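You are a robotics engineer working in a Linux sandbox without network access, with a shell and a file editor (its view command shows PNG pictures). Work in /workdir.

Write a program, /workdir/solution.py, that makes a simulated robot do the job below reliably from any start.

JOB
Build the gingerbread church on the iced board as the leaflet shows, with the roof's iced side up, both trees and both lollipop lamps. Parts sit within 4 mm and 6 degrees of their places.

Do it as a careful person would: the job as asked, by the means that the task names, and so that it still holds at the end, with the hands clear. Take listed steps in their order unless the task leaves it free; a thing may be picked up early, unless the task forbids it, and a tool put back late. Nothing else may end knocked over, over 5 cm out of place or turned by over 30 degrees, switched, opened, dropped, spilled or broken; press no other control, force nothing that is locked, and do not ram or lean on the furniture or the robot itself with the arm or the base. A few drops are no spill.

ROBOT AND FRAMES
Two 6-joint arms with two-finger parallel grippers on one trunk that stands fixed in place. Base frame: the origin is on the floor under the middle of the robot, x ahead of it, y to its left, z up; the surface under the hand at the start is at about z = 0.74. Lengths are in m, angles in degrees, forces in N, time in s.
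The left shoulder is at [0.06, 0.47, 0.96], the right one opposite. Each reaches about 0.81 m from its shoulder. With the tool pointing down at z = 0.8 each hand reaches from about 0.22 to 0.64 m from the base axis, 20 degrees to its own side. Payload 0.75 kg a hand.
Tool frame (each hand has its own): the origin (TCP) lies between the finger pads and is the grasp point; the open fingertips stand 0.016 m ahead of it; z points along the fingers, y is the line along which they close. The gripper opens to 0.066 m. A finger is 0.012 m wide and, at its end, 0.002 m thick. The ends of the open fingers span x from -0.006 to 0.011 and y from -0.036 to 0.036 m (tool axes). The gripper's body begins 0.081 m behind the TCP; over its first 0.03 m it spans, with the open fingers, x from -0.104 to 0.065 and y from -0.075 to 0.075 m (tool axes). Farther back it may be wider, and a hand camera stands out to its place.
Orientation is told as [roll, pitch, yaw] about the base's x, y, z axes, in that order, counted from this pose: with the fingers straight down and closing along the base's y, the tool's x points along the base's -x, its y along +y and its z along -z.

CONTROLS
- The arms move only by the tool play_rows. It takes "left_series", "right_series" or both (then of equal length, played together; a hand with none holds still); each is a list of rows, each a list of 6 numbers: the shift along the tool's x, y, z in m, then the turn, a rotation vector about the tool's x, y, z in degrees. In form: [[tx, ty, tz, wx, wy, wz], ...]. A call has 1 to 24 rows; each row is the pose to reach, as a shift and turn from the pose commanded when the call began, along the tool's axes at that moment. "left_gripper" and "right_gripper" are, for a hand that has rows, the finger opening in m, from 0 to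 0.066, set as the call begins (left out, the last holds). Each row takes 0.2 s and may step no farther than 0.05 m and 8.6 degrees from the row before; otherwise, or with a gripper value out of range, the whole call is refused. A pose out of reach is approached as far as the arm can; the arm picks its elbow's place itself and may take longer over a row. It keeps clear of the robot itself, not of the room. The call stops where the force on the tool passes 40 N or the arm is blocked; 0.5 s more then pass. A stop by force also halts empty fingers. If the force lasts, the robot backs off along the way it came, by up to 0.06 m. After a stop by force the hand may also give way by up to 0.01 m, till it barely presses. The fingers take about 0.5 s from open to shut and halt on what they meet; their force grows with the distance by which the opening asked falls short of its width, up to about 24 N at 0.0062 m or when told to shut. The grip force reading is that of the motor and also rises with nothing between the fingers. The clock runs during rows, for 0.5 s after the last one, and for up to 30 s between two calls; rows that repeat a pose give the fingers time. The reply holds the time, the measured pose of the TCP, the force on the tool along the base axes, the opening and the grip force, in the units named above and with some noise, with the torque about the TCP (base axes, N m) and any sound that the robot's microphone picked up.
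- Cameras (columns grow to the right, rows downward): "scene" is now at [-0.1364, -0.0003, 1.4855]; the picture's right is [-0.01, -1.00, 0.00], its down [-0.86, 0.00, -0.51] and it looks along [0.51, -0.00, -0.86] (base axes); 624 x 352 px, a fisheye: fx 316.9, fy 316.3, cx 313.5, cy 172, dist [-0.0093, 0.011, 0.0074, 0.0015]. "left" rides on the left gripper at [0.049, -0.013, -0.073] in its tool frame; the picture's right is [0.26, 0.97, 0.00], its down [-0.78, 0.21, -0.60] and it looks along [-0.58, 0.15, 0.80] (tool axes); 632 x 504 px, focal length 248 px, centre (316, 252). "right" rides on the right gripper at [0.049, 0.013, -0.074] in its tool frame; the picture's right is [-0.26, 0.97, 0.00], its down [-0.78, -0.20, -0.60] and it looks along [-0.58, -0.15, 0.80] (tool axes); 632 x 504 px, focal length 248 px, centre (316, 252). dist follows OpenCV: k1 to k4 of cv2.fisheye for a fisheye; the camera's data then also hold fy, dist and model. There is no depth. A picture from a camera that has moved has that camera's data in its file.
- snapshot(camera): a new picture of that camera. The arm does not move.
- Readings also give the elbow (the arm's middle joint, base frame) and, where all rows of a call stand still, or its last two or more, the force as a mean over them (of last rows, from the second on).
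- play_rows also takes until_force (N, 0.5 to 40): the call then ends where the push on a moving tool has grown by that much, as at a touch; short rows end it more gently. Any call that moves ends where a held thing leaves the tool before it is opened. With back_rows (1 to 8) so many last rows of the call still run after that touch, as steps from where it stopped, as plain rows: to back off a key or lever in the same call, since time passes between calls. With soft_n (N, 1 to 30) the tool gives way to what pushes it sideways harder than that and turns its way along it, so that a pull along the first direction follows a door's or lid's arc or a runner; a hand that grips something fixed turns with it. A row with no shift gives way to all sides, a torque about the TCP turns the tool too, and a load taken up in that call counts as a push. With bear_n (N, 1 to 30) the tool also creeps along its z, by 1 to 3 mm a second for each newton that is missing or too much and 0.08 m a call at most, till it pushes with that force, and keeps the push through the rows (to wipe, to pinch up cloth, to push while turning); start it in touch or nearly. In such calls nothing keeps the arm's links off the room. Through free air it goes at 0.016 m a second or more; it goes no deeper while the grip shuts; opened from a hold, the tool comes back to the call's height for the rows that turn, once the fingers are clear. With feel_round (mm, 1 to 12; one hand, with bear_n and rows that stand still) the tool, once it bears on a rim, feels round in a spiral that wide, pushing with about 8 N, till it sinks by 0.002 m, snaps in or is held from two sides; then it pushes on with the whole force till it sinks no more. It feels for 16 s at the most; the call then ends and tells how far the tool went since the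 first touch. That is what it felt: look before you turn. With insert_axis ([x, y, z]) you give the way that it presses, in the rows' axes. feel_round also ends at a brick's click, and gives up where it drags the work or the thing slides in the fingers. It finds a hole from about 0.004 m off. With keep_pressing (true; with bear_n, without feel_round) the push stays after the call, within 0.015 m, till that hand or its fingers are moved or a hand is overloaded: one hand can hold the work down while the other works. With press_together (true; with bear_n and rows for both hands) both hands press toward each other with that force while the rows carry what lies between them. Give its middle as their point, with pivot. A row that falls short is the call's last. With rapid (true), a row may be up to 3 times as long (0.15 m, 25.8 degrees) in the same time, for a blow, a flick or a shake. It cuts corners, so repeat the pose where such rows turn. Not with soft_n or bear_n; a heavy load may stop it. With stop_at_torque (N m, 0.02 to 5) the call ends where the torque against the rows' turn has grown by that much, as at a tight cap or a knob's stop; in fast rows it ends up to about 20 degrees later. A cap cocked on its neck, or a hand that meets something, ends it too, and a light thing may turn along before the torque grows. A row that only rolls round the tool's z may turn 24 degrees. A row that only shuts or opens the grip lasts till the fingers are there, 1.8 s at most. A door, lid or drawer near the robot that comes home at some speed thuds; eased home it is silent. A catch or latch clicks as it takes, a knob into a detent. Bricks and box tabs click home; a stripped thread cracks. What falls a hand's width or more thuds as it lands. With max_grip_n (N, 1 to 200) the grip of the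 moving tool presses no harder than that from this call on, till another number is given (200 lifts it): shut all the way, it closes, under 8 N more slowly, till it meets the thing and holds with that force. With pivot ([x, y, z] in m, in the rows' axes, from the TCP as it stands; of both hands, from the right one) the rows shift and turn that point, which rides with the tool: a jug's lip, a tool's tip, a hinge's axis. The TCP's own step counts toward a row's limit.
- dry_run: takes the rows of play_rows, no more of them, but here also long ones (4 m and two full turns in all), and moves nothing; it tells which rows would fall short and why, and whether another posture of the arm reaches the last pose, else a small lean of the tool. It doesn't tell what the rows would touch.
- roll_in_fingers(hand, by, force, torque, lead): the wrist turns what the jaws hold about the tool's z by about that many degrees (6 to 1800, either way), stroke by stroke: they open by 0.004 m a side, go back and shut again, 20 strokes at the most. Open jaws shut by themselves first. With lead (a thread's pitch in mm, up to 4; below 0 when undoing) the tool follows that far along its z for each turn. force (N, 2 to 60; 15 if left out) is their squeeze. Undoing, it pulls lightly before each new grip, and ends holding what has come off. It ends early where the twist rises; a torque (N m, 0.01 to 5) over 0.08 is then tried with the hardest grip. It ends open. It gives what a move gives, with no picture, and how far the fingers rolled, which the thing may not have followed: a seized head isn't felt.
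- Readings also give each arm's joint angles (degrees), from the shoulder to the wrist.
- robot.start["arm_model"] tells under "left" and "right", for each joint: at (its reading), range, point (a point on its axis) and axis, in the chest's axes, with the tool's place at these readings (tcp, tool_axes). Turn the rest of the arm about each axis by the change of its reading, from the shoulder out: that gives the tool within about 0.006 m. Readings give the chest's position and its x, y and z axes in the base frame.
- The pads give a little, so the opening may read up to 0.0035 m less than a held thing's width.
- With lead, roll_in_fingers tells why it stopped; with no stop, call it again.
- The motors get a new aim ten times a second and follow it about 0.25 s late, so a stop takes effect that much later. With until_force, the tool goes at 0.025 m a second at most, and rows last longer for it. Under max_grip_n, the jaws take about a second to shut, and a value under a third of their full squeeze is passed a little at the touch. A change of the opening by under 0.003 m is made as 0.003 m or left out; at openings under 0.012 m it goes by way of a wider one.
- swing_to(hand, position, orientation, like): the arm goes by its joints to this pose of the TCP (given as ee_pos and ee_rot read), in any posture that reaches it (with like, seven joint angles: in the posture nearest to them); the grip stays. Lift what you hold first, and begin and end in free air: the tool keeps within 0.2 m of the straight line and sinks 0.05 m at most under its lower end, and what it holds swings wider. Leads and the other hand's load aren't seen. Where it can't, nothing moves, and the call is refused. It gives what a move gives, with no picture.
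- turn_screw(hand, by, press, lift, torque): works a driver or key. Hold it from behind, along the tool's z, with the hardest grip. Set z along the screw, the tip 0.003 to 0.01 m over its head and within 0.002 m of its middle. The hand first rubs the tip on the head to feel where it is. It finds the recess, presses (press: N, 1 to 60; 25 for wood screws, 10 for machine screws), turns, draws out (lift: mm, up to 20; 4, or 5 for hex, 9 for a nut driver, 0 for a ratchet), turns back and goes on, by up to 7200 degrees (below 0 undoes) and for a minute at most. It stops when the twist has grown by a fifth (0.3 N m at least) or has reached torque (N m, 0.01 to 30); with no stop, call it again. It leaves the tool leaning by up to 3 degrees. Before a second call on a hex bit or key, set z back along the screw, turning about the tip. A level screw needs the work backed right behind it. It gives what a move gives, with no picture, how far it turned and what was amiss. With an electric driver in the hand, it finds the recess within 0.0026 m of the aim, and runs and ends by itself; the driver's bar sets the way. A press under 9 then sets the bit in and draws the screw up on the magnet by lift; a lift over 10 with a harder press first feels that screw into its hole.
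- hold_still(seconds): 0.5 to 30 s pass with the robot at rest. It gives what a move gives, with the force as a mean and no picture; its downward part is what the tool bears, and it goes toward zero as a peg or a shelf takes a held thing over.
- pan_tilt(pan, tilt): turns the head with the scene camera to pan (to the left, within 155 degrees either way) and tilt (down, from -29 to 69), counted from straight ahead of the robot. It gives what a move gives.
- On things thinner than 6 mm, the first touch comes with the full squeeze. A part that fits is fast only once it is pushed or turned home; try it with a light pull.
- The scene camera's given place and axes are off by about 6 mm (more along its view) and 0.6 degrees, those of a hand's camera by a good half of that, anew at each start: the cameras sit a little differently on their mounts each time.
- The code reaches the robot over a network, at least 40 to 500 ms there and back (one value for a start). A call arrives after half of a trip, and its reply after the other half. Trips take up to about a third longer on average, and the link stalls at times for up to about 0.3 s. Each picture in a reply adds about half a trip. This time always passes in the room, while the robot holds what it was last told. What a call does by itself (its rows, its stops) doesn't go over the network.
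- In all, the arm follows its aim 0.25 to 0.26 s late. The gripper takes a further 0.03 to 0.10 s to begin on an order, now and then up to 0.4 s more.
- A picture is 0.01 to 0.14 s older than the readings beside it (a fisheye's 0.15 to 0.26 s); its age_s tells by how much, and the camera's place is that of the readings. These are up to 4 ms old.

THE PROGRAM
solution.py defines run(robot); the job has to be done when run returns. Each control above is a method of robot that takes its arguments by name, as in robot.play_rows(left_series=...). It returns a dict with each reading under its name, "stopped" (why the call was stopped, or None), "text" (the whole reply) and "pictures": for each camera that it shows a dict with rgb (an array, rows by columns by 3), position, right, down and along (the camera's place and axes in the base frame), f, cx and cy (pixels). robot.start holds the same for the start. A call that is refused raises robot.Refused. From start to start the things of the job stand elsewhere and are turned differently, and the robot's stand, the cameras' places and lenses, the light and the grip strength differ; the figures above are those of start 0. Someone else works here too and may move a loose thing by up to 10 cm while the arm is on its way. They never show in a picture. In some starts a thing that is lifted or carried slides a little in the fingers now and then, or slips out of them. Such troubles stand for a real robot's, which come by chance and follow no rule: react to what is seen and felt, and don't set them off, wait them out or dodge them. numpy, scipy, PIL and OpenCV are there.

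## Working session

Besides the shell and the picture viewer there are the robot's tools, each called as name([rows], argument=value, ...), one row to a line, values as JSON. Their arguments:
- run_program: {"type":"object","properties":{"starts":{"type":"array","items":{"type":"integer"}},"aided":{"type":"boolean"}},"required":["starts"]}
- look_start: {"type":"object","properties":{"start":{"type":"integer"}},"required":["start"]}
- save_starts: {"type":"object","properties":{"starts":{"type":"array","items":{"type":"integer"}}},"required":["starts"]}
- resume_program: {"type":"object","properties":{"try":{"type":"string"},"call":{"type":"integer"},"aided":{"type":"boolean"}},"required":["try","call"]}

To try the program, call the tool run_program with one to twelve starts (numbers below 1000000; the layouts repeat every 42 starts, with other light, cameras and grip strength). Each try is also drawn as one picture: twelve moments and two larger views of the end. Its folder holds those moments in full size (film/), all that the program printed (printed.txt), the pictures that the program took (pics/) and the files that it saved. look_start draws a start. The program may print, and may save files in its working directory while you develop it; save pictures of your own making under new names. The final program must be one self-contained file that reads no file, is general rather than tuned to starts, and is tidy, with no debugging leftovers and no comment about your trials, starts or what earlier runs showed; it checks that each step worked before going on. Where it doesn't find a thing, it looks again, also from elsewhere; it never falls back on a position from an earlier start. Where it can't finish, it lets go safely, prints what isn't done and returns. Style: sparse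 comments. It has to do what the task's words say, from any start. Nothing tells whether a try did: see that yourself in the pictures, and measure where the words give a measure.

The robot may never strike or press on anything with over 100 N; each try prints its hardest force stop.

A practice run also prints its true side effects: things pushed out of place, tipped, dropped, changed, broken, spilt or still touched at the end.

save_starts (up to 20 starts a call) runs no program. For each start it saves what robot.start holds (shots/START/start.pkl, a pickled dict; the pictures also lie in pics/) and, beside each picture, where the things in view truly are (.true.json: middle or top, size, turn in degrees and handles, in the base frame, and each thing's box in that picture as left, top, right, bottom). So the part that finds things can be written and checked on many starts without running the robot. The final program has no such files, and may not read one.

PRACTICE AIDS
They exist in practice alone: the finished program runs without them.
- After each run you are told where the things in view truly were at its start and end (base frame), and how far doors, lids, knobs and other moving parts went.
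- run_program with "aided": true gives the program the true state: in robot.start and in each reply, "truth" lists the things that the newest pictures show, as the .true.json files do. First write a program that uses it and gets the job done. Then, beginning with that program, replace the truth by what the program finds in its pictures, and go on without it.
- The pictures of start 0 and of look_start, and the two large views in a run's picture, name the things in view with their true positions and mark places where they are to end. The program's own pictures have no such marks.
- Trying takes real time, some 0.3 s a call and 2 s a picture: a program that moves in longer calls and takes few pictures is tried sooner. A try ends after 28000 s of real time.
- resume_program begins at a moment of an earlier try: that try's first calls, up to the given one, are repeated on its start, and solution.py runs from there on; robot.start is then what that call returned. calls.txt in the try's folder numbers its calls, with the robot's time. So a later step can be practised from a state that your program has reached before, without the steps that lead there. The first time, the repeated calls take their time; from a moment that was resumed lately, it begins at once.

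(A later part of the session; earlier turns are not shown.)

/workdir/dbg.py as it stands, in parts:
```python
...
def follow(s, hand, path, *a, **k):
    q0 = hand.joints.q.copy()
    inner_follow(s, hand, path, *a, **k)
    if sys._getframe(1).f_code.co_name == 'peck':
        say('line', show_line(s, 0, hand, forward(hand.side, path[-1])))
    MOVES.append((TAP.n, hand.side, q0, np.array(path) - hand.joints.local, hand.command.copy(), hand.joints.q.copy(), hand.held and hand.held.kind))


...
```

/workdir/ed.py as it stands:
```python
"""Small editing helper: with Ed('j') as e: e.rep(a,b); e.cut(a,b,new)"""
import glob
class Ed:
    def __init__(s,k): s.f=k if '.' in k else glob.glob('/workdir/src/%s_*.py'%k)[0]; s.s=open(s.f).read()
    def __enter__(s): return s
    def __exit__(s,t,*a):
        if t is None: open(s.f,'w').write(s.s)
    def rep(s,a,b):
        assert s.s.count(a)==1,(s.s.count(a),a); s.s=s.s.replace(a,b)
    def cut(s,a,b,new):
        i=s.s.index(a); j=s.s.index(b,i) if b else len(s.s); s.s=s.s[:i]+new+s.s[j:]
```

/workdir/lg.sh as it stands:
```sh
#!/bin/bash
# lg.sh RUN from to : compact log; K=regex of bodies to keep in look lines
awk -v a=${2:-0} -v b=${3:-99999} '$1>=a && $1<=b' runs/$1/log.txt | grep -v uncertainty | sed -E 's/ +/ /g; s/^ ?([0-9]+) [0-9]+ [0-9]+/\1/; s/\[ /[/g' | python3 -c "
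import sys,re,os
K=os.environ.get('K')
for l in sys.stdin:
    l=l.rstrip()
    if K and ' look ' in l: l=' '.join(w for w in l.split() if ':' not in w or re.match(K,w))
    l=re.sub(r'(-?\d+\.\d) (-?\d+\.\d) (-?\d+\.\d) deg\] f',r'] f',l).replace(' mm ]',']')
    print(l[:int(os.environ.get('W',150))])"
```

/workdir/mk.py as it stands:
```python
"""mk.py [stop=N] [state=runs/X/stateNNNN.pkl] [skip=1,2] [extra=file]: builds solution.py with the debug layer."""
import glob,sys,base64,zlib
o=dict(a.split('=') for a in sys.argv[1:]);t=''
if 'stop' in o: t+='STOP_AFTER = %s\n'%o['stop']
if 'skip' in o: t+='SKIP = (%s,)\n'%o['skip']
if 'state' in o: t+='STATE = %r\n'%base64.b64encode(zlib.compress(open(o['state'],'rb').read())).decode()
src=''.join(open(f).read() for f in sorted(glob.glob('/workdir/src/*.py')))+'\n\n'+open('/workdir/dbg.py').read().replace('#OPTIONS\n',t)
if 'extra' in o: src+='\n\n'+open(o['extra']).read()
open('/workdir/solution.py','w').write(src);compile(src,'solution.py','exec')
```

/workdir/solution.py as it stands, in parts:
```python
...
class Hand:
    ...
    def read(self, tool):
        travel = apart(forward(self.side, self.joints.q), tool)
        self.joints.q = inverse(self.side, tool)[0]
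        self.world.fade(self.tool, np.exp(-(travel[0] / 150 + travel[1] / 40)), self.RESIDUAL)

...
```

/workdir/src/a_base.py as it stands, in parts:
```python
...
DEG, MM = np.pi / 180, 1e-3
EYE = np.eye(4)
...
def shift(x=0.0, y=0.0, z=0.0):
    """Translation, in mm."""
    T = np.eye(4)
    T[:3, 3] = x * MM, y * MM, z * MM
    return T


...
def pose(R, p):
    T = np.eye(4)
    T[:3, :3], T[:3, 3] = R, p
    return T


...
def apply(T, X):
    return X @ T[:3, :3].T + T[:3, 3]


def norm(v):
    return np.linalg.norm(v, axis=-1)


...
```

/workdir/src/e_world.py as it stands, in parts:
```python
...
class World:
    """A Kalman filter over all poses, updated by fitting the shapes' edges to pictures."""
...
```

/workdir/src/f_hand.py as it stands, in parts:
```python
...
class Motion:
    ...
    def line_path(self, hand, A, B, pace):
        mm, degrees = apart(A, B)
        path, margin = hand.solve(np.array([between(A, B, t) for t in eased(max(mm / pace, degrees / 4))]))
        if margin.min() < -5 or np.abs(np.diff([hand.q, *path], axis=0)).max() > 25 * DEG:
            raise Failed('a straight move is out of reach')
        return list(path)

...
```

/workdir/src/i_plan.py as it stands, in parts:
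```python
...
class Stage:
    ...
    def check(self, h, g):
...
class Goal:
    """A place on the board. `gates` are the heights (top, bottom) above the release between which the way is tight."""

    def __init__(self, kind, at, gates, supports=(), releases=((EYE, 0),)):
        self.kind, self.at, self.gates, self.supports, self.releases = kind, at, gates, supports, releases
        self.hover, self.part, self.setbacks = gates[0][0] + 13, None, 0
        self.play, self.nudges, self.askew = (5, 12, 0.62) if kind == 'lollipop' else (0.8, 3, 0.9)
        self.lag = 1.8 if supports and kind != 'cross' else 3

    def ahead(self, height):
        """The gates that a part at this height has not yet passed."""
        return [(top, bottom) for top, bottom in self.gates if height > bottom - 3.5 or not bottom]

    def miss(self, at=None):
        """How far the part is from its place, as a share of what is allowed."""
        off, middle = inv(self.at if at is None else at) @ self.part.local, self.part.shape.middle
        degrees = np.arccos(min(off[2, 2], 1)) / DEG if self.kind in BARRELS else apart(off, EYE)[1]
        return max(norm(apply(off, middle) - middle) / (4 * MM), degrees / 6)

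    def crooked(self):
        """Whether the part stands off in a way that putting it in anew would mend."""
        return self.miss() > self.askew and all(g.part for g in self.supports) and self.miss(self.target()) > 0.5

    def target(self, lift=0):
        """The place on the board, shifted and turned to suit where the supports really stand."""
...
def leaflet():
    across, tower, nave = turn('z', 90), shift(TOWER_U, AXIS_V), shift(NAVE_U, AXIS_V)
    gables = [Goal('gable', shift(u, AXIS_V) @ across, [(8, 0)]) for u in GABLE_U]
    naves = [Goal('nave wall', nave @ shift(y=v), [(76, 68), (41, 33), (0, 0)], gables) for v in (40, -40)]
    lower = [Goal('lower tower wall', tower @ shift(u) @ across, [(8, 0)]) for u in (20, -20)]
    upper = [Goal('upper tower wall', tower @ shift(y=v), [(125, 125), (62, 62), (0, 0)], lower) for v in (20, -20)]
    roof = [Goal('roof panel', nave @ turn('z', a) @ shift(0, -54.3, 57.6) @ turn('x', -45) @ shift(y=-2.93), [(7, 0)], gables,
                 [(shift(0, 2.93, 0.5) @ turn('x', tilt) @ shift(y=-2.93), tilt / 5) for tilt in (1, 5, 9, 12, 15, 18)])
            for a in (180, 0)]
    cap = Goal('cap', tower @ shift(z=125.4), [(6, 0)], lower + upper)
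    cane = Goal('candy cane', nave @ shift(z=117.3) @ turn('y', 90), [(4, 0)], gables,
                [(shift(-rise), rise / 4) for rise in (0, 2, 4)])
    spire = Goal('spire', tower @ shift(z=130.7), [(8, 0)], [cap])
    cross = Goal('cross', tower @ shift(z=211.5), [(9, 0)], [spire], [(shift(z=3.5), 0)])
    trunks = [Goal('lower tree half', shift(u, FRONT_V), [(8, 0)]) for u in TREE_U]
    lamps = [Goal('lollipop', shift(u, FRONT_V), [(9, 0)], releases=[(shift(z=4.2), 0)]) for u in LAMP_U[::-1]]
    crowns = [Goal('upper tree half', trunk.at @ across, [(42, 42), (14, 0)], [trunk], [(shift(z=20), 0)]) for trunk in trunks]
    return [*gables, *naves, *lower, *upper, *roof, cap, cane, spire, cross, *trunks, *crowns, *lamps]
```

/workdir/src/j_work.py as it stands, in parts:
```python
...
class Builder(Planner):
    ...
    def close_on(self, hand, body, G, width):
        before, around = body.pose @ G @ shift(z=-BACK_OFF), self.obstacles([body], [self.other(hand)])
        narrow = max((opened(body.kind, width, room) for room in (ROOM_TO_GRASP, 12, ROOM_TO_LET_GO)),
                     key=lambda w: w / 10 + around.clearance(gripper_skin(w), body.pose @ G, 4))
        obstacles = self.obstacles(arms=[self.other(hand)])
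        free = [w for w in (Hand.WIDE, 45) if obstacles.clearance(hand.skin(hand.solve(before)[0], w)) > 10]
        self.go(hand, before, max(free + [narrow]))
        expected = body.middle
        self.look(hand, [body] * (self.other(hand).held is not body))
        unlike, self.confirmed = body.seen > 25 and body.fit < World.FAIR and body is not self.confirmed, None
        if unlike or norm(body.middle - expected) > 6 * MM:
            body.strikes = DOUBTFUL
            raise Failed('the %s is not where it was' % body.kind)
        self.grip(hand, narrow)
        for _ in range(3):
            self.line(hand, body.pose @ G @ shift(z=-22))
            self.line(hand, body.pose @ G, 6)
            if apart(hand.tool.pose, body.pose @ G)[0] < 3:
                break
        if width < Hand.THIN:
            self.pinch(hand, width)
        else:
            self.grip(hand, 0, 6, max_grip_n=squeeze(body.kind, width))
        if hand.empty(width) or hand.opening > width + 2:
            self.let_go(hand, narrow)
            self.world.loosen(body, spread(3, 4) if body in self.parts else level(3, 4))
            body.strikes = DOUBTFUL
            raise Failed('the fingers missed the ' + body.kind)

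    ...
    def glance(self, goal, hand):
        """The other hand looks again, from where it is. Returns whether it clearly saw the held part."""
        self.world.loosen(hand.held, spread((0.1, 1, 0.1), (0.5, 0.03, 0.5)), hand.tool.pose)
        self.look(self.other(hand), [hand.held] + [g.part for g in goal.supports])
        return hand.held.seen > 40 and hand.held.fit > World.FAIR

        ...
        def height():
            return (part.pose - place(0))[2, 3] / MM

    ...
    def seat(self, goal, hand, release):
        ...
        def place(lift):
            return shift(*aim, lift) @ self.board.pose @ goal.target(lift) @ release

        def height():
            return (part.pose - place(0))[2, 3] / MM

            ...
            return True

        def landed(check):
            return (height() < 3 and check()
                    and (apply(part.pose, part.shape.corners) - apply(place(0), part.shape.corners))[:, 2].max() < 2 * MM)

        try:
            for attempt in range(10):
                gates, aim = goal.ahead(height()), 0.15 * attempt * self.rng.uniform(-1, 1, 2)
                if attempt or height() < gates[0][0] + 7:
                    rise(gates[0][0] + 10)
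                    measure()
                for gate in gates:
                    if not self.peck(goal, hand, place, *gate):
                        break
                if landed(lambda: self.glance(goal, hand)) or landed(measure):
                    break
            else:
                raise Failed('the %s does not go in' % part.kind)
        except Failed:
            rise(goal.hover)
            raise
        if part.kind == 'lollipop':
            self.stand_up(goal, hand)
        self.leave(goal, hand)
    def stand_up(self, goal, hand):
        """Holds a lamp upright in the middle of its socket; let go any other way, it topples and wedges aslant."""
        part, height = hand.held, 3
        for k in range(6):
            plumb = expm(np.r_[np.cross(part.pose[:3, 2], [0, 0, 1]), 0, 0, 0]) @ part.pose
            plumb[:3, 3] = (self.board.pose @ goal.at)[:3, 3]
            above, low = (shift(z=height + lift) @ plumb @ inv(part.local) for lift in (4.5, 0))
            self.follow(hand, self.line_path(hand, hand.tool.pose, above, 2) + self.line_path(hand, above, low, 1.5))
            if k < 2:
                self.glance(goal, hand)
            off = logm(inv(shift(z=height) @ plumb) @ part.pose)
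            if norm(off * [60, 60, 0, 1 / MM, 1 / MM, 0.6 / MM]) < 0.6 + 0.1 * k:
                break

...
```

```bash
cd /workdir && K='FAILED|!!|take|plan|placed|straighten|confirm|lose|measure_held|inspect|peck' W=170 ./lg.sh 061_start89 505 784; K='FAILED|!!|take|plan|placed|straighten|confirm|lose|measure_held|inspect|peck' W=170 ./lg.sh 061_start95 447 508
```

```text
505 checkpoint 505
505 ===== 11 candy cane
505 plan l [-11. -3. 6.] dir [0.93 0.25 -0.26] release [-2.0 0.0 0.0 mm -0.0 -0.0 -14.9 deg] cost 5.2 (19.2s)
507 look l
508 grip l 28 -> 28.1 0.0 N
509 line l off [0.6 -0.9 -0.2] f [1.5 -0.9 2.2]
510 line l off [0.9 -0.6 -0.0] f [0.6 -0.6 2. ]
511 grip l 0 -> 9.9 18.4 N
511 take candy cane [0.6 0.0 1.2 mm 0.0 0.0 0.0 deg] (6.4s)
512 line l off [0.4 -0.3 -0.0] f [-0.6 -0.3 -4. ]
512 plan l [-10. -3. 5.] dir [0.93 0.25 -0.26] release [0.0 0.0 0.0 mm 178.5 23.5 0.0 deg] cost 5.9
515 look l
518 look r
518 measure_held candy cane in hand [-9.6 -2.6 5.6 mm -14.1 105.1 9.7 deg] true-est - (9.0s)
519 line l off [0.5 -0.2 -0.2] f [1.6 -0.7 1.6] part [-0.3 -0.6 7.1 mm 0.1 -0.1 -0.3 deg]
520 look r
521 line l off [-0.1 -0.3 0.0] f [0.7 -2.2 2.2] part [-0.3 0.1 7.3 mm -0.0 0.0 -0.0 deg]
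522 sink part [-0.6 -0.3 3.1 mm -0.2 0.2 0.0 deg] step 6.6 f [1.1 -1.5 6.8]
522 peck candy cane 4 CAUGHT (6.1s)
523 line l off [0.2 -0.1 -0.1] f [-0.5 0.4 -3.5] part [-0.6 -0.6 13.9 mm -0.2 0.1 0.2 deg]
524 look l
526 look r
528 look r
528 measure_held candy cane in hand [-10.1 -2.8 6.1 mm -14.2 105.7 9.3 deg] true-est - (12.9s)
529 line l off [0.0 0.7 -0.7] f [-0.5 1.9 0.5] part [0.6 -0.0 6.5 mm 0.1 -0.1 0.0 deg]
530 look r
531 sink part [-0.8 -0.9 2.6 mm -0.2 0.3 -0.2 deg] step 6.0 f [1. -0.7 5.4]
531 peck candy cane 4 CAUGHT
532 look r
533 look l
536 look r
538 look r
538 measure_held candy cane in hand [-10.1 -2.9 5.6 mm -13.9 105.6 9.3 deg] true-est - (20.1s)
539 line l off [-0.0 -0.3 0.7] f [-0.3 -0.2 -2.9] part [-0.6 -0.8 14.7 mm -0.4 -0.4 -0.2 deg]
540 look l
543 look r
545 look r
545 measure_held candy cane in hand [-10.1 -2.9 6.9 mm -13.7 104.6 9.7 deg] true-est - (14.1s)
546 line l off [0.9 0.1 0.1] f [0.9 -1. 2.1] part [0.1 -1.1 7.2 mm -0.1 0.2 -0.1 deg]
547 look r
548 line l off [0.1 0.0 0.2] f [1. -0.2 2.3] part [0.0 -0.3 7.3 mm -0.0 0.2 -0.1 deg]
549 sink part [-0.8 -0.7 2.3 mm -0.2 0.3 -0.1 deg] step 6.6 f [0.6 -2.1 6. ]
549 peck candy cane 4 CAUGHT (6.1s)
550 look r
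551 look l
554 look r
556 look r
559 look r
559 measure_held candy cane in hand [-10.2 -3.0 5.4 mm -13.4 105.8 9.3 deg] true-est - (31.4s)
560 line l off [-0.3 0.0 0.4] f [-1.1 1. -4.1] part [-1.3 -0.3 14.4 mm -0.6 1.1 0.5 deg]
561 look l
563 look r
565 look r
567 look r
567 measure_held candy cane in hand [-10.1 -2.9 6.2 mm -13.4 104.8 9.5 deg] true-est - (20.6s)
568 line l off [1.1 0.4 -0.3] f [0.3 -0.5 1.6] part [0.1 -1.6 6.8 mm 0.1 0.1 0.4 deg]
569 look r
570 line l off [0.2 -0.4 0.1] f [1. 0. 2.1] part [-0.6 -0.7 7.2 mm 0.2 -0.1 -0.2 deg]
571 sink part [-1.0 -1.1 2.5 mm -0.0 0.3 -0.3 deg] step 6.6 f [0.5 -1.5 4.7]
571 peck candy cane 4 CAUGHT (6.5s)
572 look r
573 look l
575 look r
577 look r
579 look r
579 measure_held candy cane in hand [-10.1 -2.9 5.9 mm -13.5 105.3 9.4 deg] true-est - (34.2s)
580 line l off [-0.1 0.1 -0.4] f [-0.4 0.4 -4.3] part [-0.3 -0.2 13.7 mm -0.1 0.6 0.3 deg]
581 look l
583 look r (4.4s)
587 look r (4.3s)
589 look r
589 measure_held candy cane in hand [-10.9 -2.4 6.6 mm -14.7 105.4 11.1 deg] true-est - (31.1s)
590 line l off [0.1 -0.6 -0.3] f [1.3 -0.9 1.4] part [-0.7 0.1 7.0 mm -0.2 0.2 -0.1 deg]
591 look r
592 line l off [-0.1 -0.2 0.4] f [0. -0.7 1.6] part [-0.4 0.3 7.6 mm 0.0 0.2 -0.1 deg]
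593 sink part [-1.1 -0.2 2.2 mm -0.1 0.4 -0.0 deg] step 6.8 f [0. -1. 5.8]
594 sink part [-1.2 -0.4 1.6 mm -0.2 0.4 -0.2 deg] step 1.5 f [1.8 -1.6 6.2]
594 peck candy cane 4 CAUGHT (7.3s)
595 look r
596 look l
600 look r (5.5s)
602 look r
604 look r
604 measure_held candy cane in hand [-8.9 -1.9 5.6 mm -14.1 104.0 11.8 deg] true-est - (44.1s)
605 line l off [-0.3 0.6 0.5] f [-1.1 1.3 -3.3] part [0.5 -0.2 14.5 mm -0.3 -1.6 0.3 deg]
606 look l
608 look r
611 look r
614 look r (4.3s)
614 measure_held candy cane in hand [-10.0 -2.4 9.5 mm -16.8 107.3 8.0 deg] true-est - (29.2s)
615 line l off [0.3 -0.6 -0.5] f [1.8 -1.3 2.4] part [-0.9 -0.9 6.6 mm -0.0 0.3 -0.1 deg]
616 look r
617 line l off [0.0 -0.7 -0.1] f [2. -0.2 2.2] part [-1.0 -0.6 7.1 mm -0.1 0.0 -0.0 deg]
618 sink part [-1.7 -0.8 2.8 mm -0.3 0.2 -0.1 deg] step 6.6 f [1.6 -2.1 5.3]
618 peck candy cane 4 CAUGHT (8.5s)
619 look r
620 look l
624 look r
626 look r
628 look r
628 measure_held candy cane in hand [-9.5 -2.7 7.5 mm -16.1 107.0 7.7 deg] true-est - (39.5s)
629 line l off [0.0 0.3 -0.0] f [-0.1 0.6 -4.3] part [-2.0 0.2 13.9 mm -0.9 -0.8 -0.5 deg]
630 look l
632 look r
635 look r
638 look r
638 measure_held candy cane in hand [-9.6 -2.8 7.0 mm -15.6 105.6 10.5 deg] true-est - (27.9s)
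639 line l off [1.0 -0.3 0.1] f [0.5 -0.2 2.3] part [0.7 -0.8 7.3 mm -0.2 0.1 -0.1 deg]
640 look r
641 line l off [-0.2 -0.6 -0.0] f [1.7 -2.2 2.3] part [0.4 0.4 7.2 mm 0.1 0.1 -0.1 deg]
642 sink part [-0.6 0.2 2.3 mm -0.1 0.4 -0.0 deg] step 6.6 f [0.6 -0.8 5.8]
642 peck candy cane 4 CAUGHT (6.3s)
643 look r
644 look l
646 look r
648 look r
650 look r
650 measure_held candy cane in hand [-10.5 -3.2 6.9 mm -16.1 107.3 10.0 deg] true-est - (25.0s)
652 grip l 15.0 -> 15.2 0.3 N
653 grip l 21 -> 21.1 0.1 N
654 line l off [0.4 0.9 0.5] f [-0.2 0.6 -4.4]
655 look r
656 look l
656 placed 11 candy cane [-0.4 -1.0 -2.6 mm -0.2 -0.1 0.0 deg] true-est -
659 checkpoint 659
659 ===== 12 spire
661 look r
661 confirm spire True true-est -
661 plan r [1. -0. 81.] dir [0.25 -0.06 -0.97] release [0.0 0.0 0.0 mm 0.0 0.0 -17.6 deg] cost 0.5
663 look r
664 grip r 33 -> 32.7 0.0 N
665 line r off [0.4 1.0 0.4] f [-0.4 0.8 2.2]
666 line r off [-0.6 -0.8 -0.1] f [-0.8 -0.5 2.1]
667 grip r 0 -> 17.5 2.2 N
667 take spire [0.6 0.0 0.4 mm -0.0 0.0 -0.0 deg] (5.9s)
668 line r off [-0.4 -0.6 -0.1] f [-0.1 0. -3.3]
668 plan r [1. -0. 80.] dir [0.25 -0.06 -0.97] release [0.0 0.0 0.0 mm 0.0 0.0 -15.0 deg] cost 0.0
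671 look r
675 look l
679 look l
679 measure_held spire in hand [1.1 -0.0 80.1 mm 18.1 164.1 -2.3 deg] true-est - (30.9s)
680 line r off [-0.4 0.7 1.3] f [6.7 12.2 1.9] part [0.8 -0.1 12.3 mm -0.2 -0.2 -0.0 deg]
681 look l
682 sink part [0.4 0.7 6.3 mm 0.2 0.2 -0.1 deg] step 7.0 f [3.6 8.9 1.2]
683 sink part [1.2 0.4 6.2 mm 0.0 -0.1 -0.1 deg] step 1.5 f [6.9 12.7 4. ]
683 peck spire 8 CAUGHT (5.1s)
684 line r off [-0.4 -0.3 -1.3] f [-6.5 -11.1 -3.4] part [0.7 1.2 16.7 mm 0.2 0.0 -0.1 deg]
685 look r
689 look l
689 measure_held spire in hand [-0.0 0.2 79.7 mm 17.9 162.6 -2.3 deg] true-est - (11.4s)
690 line r off [0.1 0.1 0.2] f [5.8 13.3 2. ] part [0.1 -0.2 11.3 mm -0.1 -0.0 -0.0 deg]
691 look l
692 sink part [-0.3 0.1 6.3 mm -0.2 -0.1 -0.0 deg] step 6.5 f [5.7 12.6 1.9]
693 sink part [0.1 -0.2 6.5 mm -0.2 -0.2 -0.0 deg] step 1.5 f [5.1 9.8 0.8]
693 peck spire 8 CAUGHT (5.7s)
694 line r off [-0.6 -0.2 -2.1] f [-6.1 -10.3 -2.8] part [-0.4 0.6 15.9 mm -0.1 -0.1 0.0 deg]
695 look r
697 look l
700 look l
700 measure_held spire in hand [0.0 0.2 80.4 mm 17.9 162.8 -2.9 deg] true-est - (14.4s)
701 line r off [-0.7 0.5 1.3] f [7.2 13.3 2.5] part [1.0 0.3 12.2 mm -0.3 -0.2 -0.0 deg]
702 look l
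703 line r off [-0.2 -0.5 -0.0] f [6.8 13.2 1.1] part [-0.1 0.2 10.9 mm -0.0 -0.1 0.1 deg]
704 sink part [0.7 -0.7 6.2 mm -0.2 -0.2 0.1 deg] step 6.5 f [6.1 11.9 2.3]
705 sink part [0.7 -0.9 5.7 mm -0.2 -0.3 0.1 deg] step 1.5 f [5.5 12. 2.4]
705 peck spire 8 CAUGHT (7.1s)
706 line r off [0.0 -0.4 -1.2] f [-5.6 -11. -2.8] part [0.2 -0.8 16.8 mm -0.2 -0.2 0.1 deg]
707 look r
711 look l
715 look l
715 measure_held spire in hand [0.4 0.2 80.3 mm 18.1 162.8 -2.4 deg] true-est - (36.5s)
716 line r off [-0.0 0.1 0.5] f [7.4 12.9 1.8] part [0.0 -0.1 11.4 mm -0.0 0.0 0.1 deg]
717 look l
718 sink part [-0.5 -0.0 5.7 mm 0.0 -0.0 -0.0 deg] step 6.7 f [5.1 12.4 1.9]
719 sink part [-0.1 -0.2 5.7 mm -0.0 -0.1 -0.1 deg] step 1.5 f [6. 11.6 2.8]
719 peck spire 8 CAUGHT (5.4s)
720 line r off [0.0 -0.4 -1.2] f [-5.7 -11.1 -3.8] part [-0.7 -0.0 16.8 mm 0.1 0.0 0.0 deg]
721 look r
724 look l
727 look l
730 look l
730 measure_held spire in hand [0.1 0.2 80.1 mm 17.8 162.6 -3.0 deg] true-est - (28.7s)
731 line r off [-0.2 -0.2 0.3] f [6. 13.9 1.4] part [-0.4 0.3 11.2 mm 0.3 -0.1 -0.1 deg]
732 look l
733 line r off [0.7 -0.8 1.2] f [2.9 6. 0.3] part [-0.8 -1.4 12.1 mm -0.3 -0.2 0.1 deg]
734 line r off [0.1 -0.1 2.9] f [6.4 11.8 2.5] part [-0.0 -0.4 13.8 mm 0.0 -0.2 -0.3 deg]
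735 sink part [-0.2 -0.6 6.4 mm -0.0 -0.3 -0.3 deg] step 7.9 f [4.9 8.9 1.4]
735 peck spire 8 CAUGHT (8.0s)
736 line r off [0.0 0.2 -0.9] f [-4.7 -11.7 -3.4] part [0.3 -0.9 17.1 mm -0.0 -0.3 -0.3 deg]
737 look r
740 look l
743 look l
743 measure_held spire in hand [0.5 0.2 80.1 mm 18.3 163.5 -2.5 deg] true-est - (40.8s)
744 line r off [-0.6 -0.0 5.8] f [5.2 10. 1.9] part [0.2 1.1 16.7 mm -0.2 -0.3 0.1 deg]
745 look l
746 line r off [-0.0 0.2 -0.1] f [5.4 13.1 1.6] part [0.1 1.0 10.9 mm 0.1 -0.0 0.1 deg]
747 line r off [1.1 -0.2 -0.9] f [6.9 13.7 1.4] part [-0.4 -0.3 10.1 mm -0.1 -0.1 0.0 deg]
748 sink part [-0.5 -0.1 6.6 mm -0.1 -0.3 0.0 deg] step 6.0 f [6.1 12.7 2.4]
748 peck spire 8 CAUGHT (5.7s)
749 line r off [0.4 -0.4 -0.7] f [-5.5 -10.7 -3.4] part [-1.2 -0.5 17.3 mm -0.2 -0.0 0.0 deg]
750 look r
753 look l
756 look l
756 measure_held spire in hand [0.3 0.3 80.5 mm 18.3 163.8 -2.5 deg] true-est - (16.8s)
757 line r off [0.4 -0.1 5.3] f [5.1 9.6 2.7] part [0.5 0.3 16.1 mm -0.2 -0.4 -0.1 deg]
758 look l
759 line r off [-0.5 0.4 3.1] f [5.5 11.2 3.2] part [0.5 1.0 13.9 mm -0.3 -0.1 0.0 deg]
760 line r off [0.9 -0.5 -0.5] f [6.9 13. 3. ] part [-0.7 0.1 10.3 mm 0.0 0.0 0.1 deg]
761 sink part [-0.8 -0.4 6.0 mm -0.1 -0.1 0.1 deg] step 6.2 f [6.8 12.2 1.5]
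762 sink part [-0.5 -0.7 5.9 mm -0.2 -0.2 0.1 deg] step 1.5 f [6.1 12.3 1. ]
762 peck spire 8 CAUGHT (8.9s)
763 line r off [-0.5 -0.3 -1.2] f [-6.4 -12. -3.3] part [-0.7 -0.2 16.8 mm -0.1 -0.1 0.1 deg]
764 look r
766 look l
768 look l
768 measure_held spire in hand [0.4 0.3 80.6 mm 17.9 163.9 -3.0 deg] true-est - (13.3s)
769 line r off [-0.4 -0.1 5.4] f [6. 10.3 2.4] part [0.9 1.0 16.1 mm -0.2 -0.2 0.2 deg]
770 look l
771 sink part [0.5 1.3 4.7 mm -0.2 0.0 -0.0 deg] step 9.1 f [6.4 11.4 2.3]
772 sink part [0.0 1.7 1.1 mm -0.2 0.1 0.1 deg] step 1.5 f [5.8 12.5 2.1]
773 sink part [0.3 1.5 0.5 mm -0.2 0.0 0.1 deg] step 1.5 f [6.4 12.7 2.7]
774 sink part [0.8 1.5 0.4 mm -0.3 -0.1 0.1 deg] step 1.5 f [5.2 11.8 2.7]
775 sink part [1.0 1.4 0.5 mm -0.3 -0.1 0.1 deg] step 1.5 f [5.1 10.2 2.3]
775 peck spire 8 CAUGHT (8.9s)
776 look l
778 grip r 20.2 -> 20.1 0.1 N
779 grip r 26 -> 26.1 0.1 N
780 line r off [-0.1 0.1 1.1] f [0.2 -0.5 -3. ]
781 look l
782 look r
782 placed 12 spire [-1.6 -0.9 0.5 mm -0.0 -0.0 -0.0 deg] true-est -
784 checkpoint 784
784 ===== 13 cross
784 plan r [5. -0. 32.] dir [-0.5 -0. -0.87] release [0.0 0.0 3.5 mm 0.0 0.0 180.0 deg] cost 4.5
447 checkpoint 447
447 ===== 9 roof panel
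447 plan l [-51. -0. 72.] dir [0.5 0. -0.87] release [0.0 0.1 -0.4 mm 18.0 -0.0 0.0 deg] cost 10.7
449 look l
450 grip l 22 -> 22.0 0.1 N
451 line l off [1.7 -1.5 0.5] f [-4.1 1.4 1.6]
452 line l off [0.6 -0.5 1.5] f [-1.8 1.8 2.6]
453 grip l 0 -> 4.2 17.5 N
453 take roof panel [-1.5 -0.0 -0.7 mm -0.0 -0.0 0.0 deg] (7.5s)
454 line l off [0.6 -0.7 -0.0] f [-0.7 0.2 -4.9]
454 plan l [-50. -0. 73.] dir [0.5 0. -0.87] release [0.0 0.1 -0.4 mm 18.0 -0.0 0.0 deg] cost 5.8
457 look l
459 look r
459 measure_held roof panel in hand [-50.4 -0.1 74.0 mm 0.1 149.8 -0.4 deg] true-est [-1.8 -1.1 0.1] tilt 27 yaw -84.0 (6.7s)
460 line l off [0.4 -0.0 0.2] f [1. -1.6 1.1] part [-0.2 0.1 9.9 mm 0.0 0.2 -0.0 deg]
461 look r
462 sink part [-0.8 -0.3 2.8 mm -0.1 0.0 -0.1 deg] step 6.5 f [-0.7 0. 2.7]
463 sink part [-0.9 0.9 1.7 mm -0.1 -0.1 0.0 deg] step 1.5 f [2.8 -2.4 1.8]
464 sink part [-0.9 1.8 1.1 mm -0.1 -0.1 0.2 deg] step 1.5 f [-1.4 1.7 3.3]
465 sink part [-1.0 1.9 0.6 mm -0.2 -0.1 0.2 deg] step 1.5 f [-3. 2.6 1.8]
466 sink part [-0.3 2.0 0.6 mm -0.2 -0.2 0.2 deg] step 1.5 f [1.2 -1.6 3.5]
466 peck roof panel 7 CAUGHT (6.3s)
467 look r
469 grip l 9.2 -> 10.1 0.2 N
470 grip l 15 -> 15.2 0.1 N
471 line l off [0.5 -1.0 2.6] f [3.4 -3. -2.6]
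472 look r
473 look l
473 placed 9 roof panel [-3.3 1.1 0.7 mm 0.4 -0.5 0.5 deg] true-est [-2.1 -0.9 0.2] tilt 45 yaw -83.0
477 look r
477 confirm roof panel True true-est [-2.2 -0.7 0.1] tilt 45 yaw -83.0 (5.1s)
480 look r (4.1s)
481 grip r 22 -> 22.0 0.1 N
482 line r off [-0.3 -1.1 1.4] f [2.8 -0.3 1.6]
483 line r off [-0.1 -0.2 0.8] f [0.5 0.2 0.9]
484 grip r 0 -> 4.0 17.1 N
484 take roof panel [1.4 -0.0 0.8 mm -0.0 0.1 0.0 deg] (9.5s)
485 line r off [-0.5 -0.8 0.3] f [6.4 2.3 -4.9] part [-1.7 0.4 16.8 mm -1.2 -0.4 -0.2 deg]
486 look r
489 look l
489 measure_held roof panel in hand [76.8 0.1 36.9 mm 155.8 0.5 -89.8 deg] true-est [-1.6 -1.2 0.1] tilt 45 yaw -83.0 (7.8s)
490 line r off [0.6 -0.3 1.4] f [-3.6 -1.5 2.2] part [0.7 0.3 11.3 mm -0.1 -0.1 0.0 deg]
491 look l
492 line r off [-0.1 1.4 -0.5] f [-5.7 -1.1 2.9] part [-1.1 -0.1 9.6 mm -0.1 -0.0 -0.0 deg]
493 line r off [0.2 0.2 0.0] f [-4.1 -2.1 2.1] part [0.2 -0.2 10.1 mm -0.3 -0.0 0.1 deg]
494 sink part [0.2 -0.2 4.3 mm -0.0 0.0 0.1 deg] step 6.6 f [-2.5 -0.6 2.9]
495 sink part [0.2 -0.2 2.0 mm -0.2 -0.1 -0.0 deg] step 1.5 f [-5. -1.7 3.1]
496 sink part [0.3 -0.4 0.8 mm -0.2 0.1 0.0 deg] step 1.5 f [-4.5 -0.9 1.8]
497 sink part [-0.2 0.2 0.2 mm -0.2 0.1 -0.1 deg] step 1.5 f [-5.3 -2.5 3.3]
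498 sink part [-0.5 1.0 -0.8 mm -0.1 0.2 -0.2 deg] step 1.5 f [-6.1 -1.5 3.3]
498 peck roof panel 7 through (8.7s)
499 look l
501 grip r 9.2 -> 9.9 0.1 N
502 grip r 15 -> 15.0 0.0 N
503 line r off [-1.0 -0.4 -0.1] f [-1.3 0.1 -2.8]
504 look l
505 look r
505 straighten roof panel [3.0 0.1 0.5 mm -0.0 -1.0 0.3 deg] (44.1s)
508 checkpoint 508
508 ===== 10 cap
```

```bash
cd /workdir && cp -r src bak/src_061 && python3 - <<'EOF'
from ed import Ed
with Ed('j') as e:
    e.rep('''        unlike, self.confirmed = body.seen > 25 and body.fit < World.FAIR and body is not self.confirmed, None
        if unlike or norm(body.middle - expected) > 6 * MM:
''', '''        least, self.confirmed = 0.12 if body is self.confirmed else World.FAIR, None
        if body.seen > 25 and body.fit < least or norm(body.middle - expected) > 6 * MM:
''')
    e.rep('''        def landed(check):
            return (height() < 3 and check()
                    and (apply(part.pose, part.shape.corners) - apply(place(0), part.shape.corners))[:, 2].max() < 2 * MM)
''', '''        def landed(check, within):
            return (height() < within + 1 and check()
                    and (apply(part.pose, part.shape.corners) - apply(place(0), part.shape.corners))[:, 2].max() < within * MM)
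''')
    e.rep('''                gates, aim = goal.ahead(height()), 0.15 * attempt * self.rng.uniform(-1, 1, 2)
''', '''                spiral = 0.45 * np.sqrt(max(attempt - 1, 0)) * np.array([np.cos(2.4 * attempt), np.sin(2.4 * attempt)])
                gates, aim = goal.ahead(height()), spiral if attempt else self.board.pose[:2, :2] @ goal.toward_place()
''')
    e.rep('''                if landed(lambda: self.glance(goal, hand)) or landed(measure):
''', '''                within = min(2 + 0.4 * attempt, 3.4)
                if landed(lambda: self.glance(goal, hand), within) or landed(measure, within):
''')
    e.rep('''            self.follow(hand, self.line_path(hand, hand.tool.pose, above, 2) + self.line_path(hand, above, low, 1.5))
            if k < 2:
''', '''            try:
                self.follow(hand, self.line_path(hand, hand.tool.pose, above, 2) + self.line_path(hand, above, low, 1.5))
            except Failed:
                return
            if k < 2:
''')
with Ed('i') as e:
    e.rep('''    """A place on the board. `gates` are the heights (top, bottom) above the release between which the way is tight."""

    def __init__(self, kind, at, gates, supports=(), releases=((EYE, 0),)):
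        self.kind, self.at, self.gates, self.supports, self.releases = kind, at, gates, supports, releases
        self.hover, self.part, self.setbacks = gates[0][0] + 13, None, 0
        self.play, self.nudges, self.askew = (5, 12, 0.62) if kind == 'lollipop' else (0.8, 3, 0.9)
''', '''    """A place on the board.

    `gates` are the heights (top, bottom) above the release between which the way is tight;
    `slack` is how far the part may be set off the middle of its supports."""

    def __init__(self, kind, at, gates, supports=(), releases=((EYE, 0),), slack=0):
        self.kind, self.at, self.gates, self.supports, self.releases = kind, at, gates, supports, releases
        self.hover, self.slack, self.part, self.setbacks = gates[0][0] + 13, slack, None, 0
        self.play, self.nudges, self.askew = (5, 12, 0.62) if kind == 'lollipop' else (0.8, 3, 0.75 if slack else 0.9)
''')
    e.rep('''and self.miss(self.target()) > 0.5
''', '''and self.miss(self.target()) > self.askew - 0.42

    def toward_place(self):
        """A shift of the target, in mm, that keeps the errors of stacked parts from adding up."""
        off = (self.at - self.target())[:2, 3] / MM
        return off * min(1, self.slack / (norm(off) + 0.01))
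''')
    e.rep("for tilt in (1, 5, 9, 12, 15, 18)])", "for tilt in (1, 5, 9, 12, 15, 18)], 0.2)")
    e.rep("[(6, 0)], lower + upper)", "[(6, 0)], lower + upper, slack=0.7)")
    e.rep("for rise in (0, 2, 4)])", "for rise in (0, 2, 4)], 0.2)")
    e.rep("[(8, 0)], [cap])", "[(8, 0)], [cap], slack=0.5)")
    e.rep("[(shift(z=3.5), 0)])", "[(shift(z=3.5), 0)], 0.7)")
EOF
cat src/a_base.py | sed -n 1,110p
```

```text
"""Builds the gingerbread church: model-based vision, a two-arm grasp planner and a joint-space servo."""
import contextlib
import functools
import itertools
import types

import cv2
import numpy as np
from scipy.linalg import block_diag
from scipy.sparse.csgraph import shortest_path
from scipy.spatial.transform import Rotation

DEG, MM = np.pi / 180, 1e-3
EYE = np.eye(4)
SIDES = ('left', 'right')
TABLE = 0.74


class Failed(Exception):
    """A step did not work."""


# ---------------------------------------------------------------- poses

def shift(x=0.0, y=0.0, z=0.0):
    """Translation, in mm."""
    T = np.eye(4)
    T[:3, 3] = x * MM, y * MM, z * MM
    return T


def turn(axis, degrees):
    i, j = {'x': (1, 2), 'y': (2, 0), 'z': (0, 1)}[axis]
    T = np.eye(4)
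    T[i, i] = T[j, j] = np.cos(degrees * DEG)
    T[j, i] = np.sin(degrees * DEG)
    T[i, j] = -T[j, i]
    return T


def pose(R, p):
    T = np.eye(4)
    T[:3, :3], T[:3, 3] = R, p
    return T


def moved(T, offset):
    return pose(T[:3, :3], T[:3, 3] + offset)


def inv(T):
    return pose(T[:3, :3].T, -T[:3, :3].T @ T[:3, 3])


def expm(d):
    return pose(cv2.Rodrigues(np.array(d[:3], float))[0], d[3:])


def logm(T):
    return np.r_[Rotation.from_matrix(T[:3, :3]).as_rotvec(), T[:3, 3]]


def apply(T, X):
    return X @ T[:3, :3].T + T[:3, 3]


def norm(v):
    return np.linalg.norm(v, axis=-1)


def unit(v):
    return v / np.maximum(norm(v), 1e-12)[..., None]


def dot(a, b):
    return np.einsum('...i,...i', a, b)


def share(weights):
    return np.divide(weights, np.sum(weights))


def adjoint(T):
    """Maps a twist (turn, shift) in the frame T to the base frame."""
    A = np.zeros((6, 6))
    A[:3, :3] = A[3:, 3:] = T[:3, :3]
    A[3:, :3] = np.cross(T[:3, 3], T[:3, :3].T).T
    return A


def apart(A, B):
    """Distance in mm and angle in degrees between two poses."""
    cosine = (np.sum(A[:3, :3] * B[:3, :3]) - 1) / 2
    return norm(A[:3, 3] - B[:3, 3]) / MM, np.arccos(np.clip(cosine, -1, 1)) / DEG


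def heading(T):
    return np.arctan2(T[1, 0], T[0, 0]) / DEG


# ---------------------------------------------------------------- shapes

BROWN, GREEN, WHITE, YELLOW, WAFFLE, BLUE, WOOD, BLACK, RED, ANY = range(10)
SMOOTH, SHARP, PIPING = range(3)
PLANES = 14


class Shape:
    """Convex solids (for sight lines and clearance) and sample points on their edges. Built in mm."""
```

```bash
cd /workdir && python3 mk.py && python3 -c "import ast;ast.parse(open('solution.py').read())" && timeout 500 python3 fake2.py 10 050_start45 2>&1 | tail -12 | cut -c1-200
```

```text
050_start45 3 [-193.  -13.    8.] [-118.   -9.    9.] RLR25 L5(6s) R1 R8 R3 R1 R1 R1 inf aside [488. 537. 751.] L1 noview inf aside [337. 536. 749.] L2 52s
```

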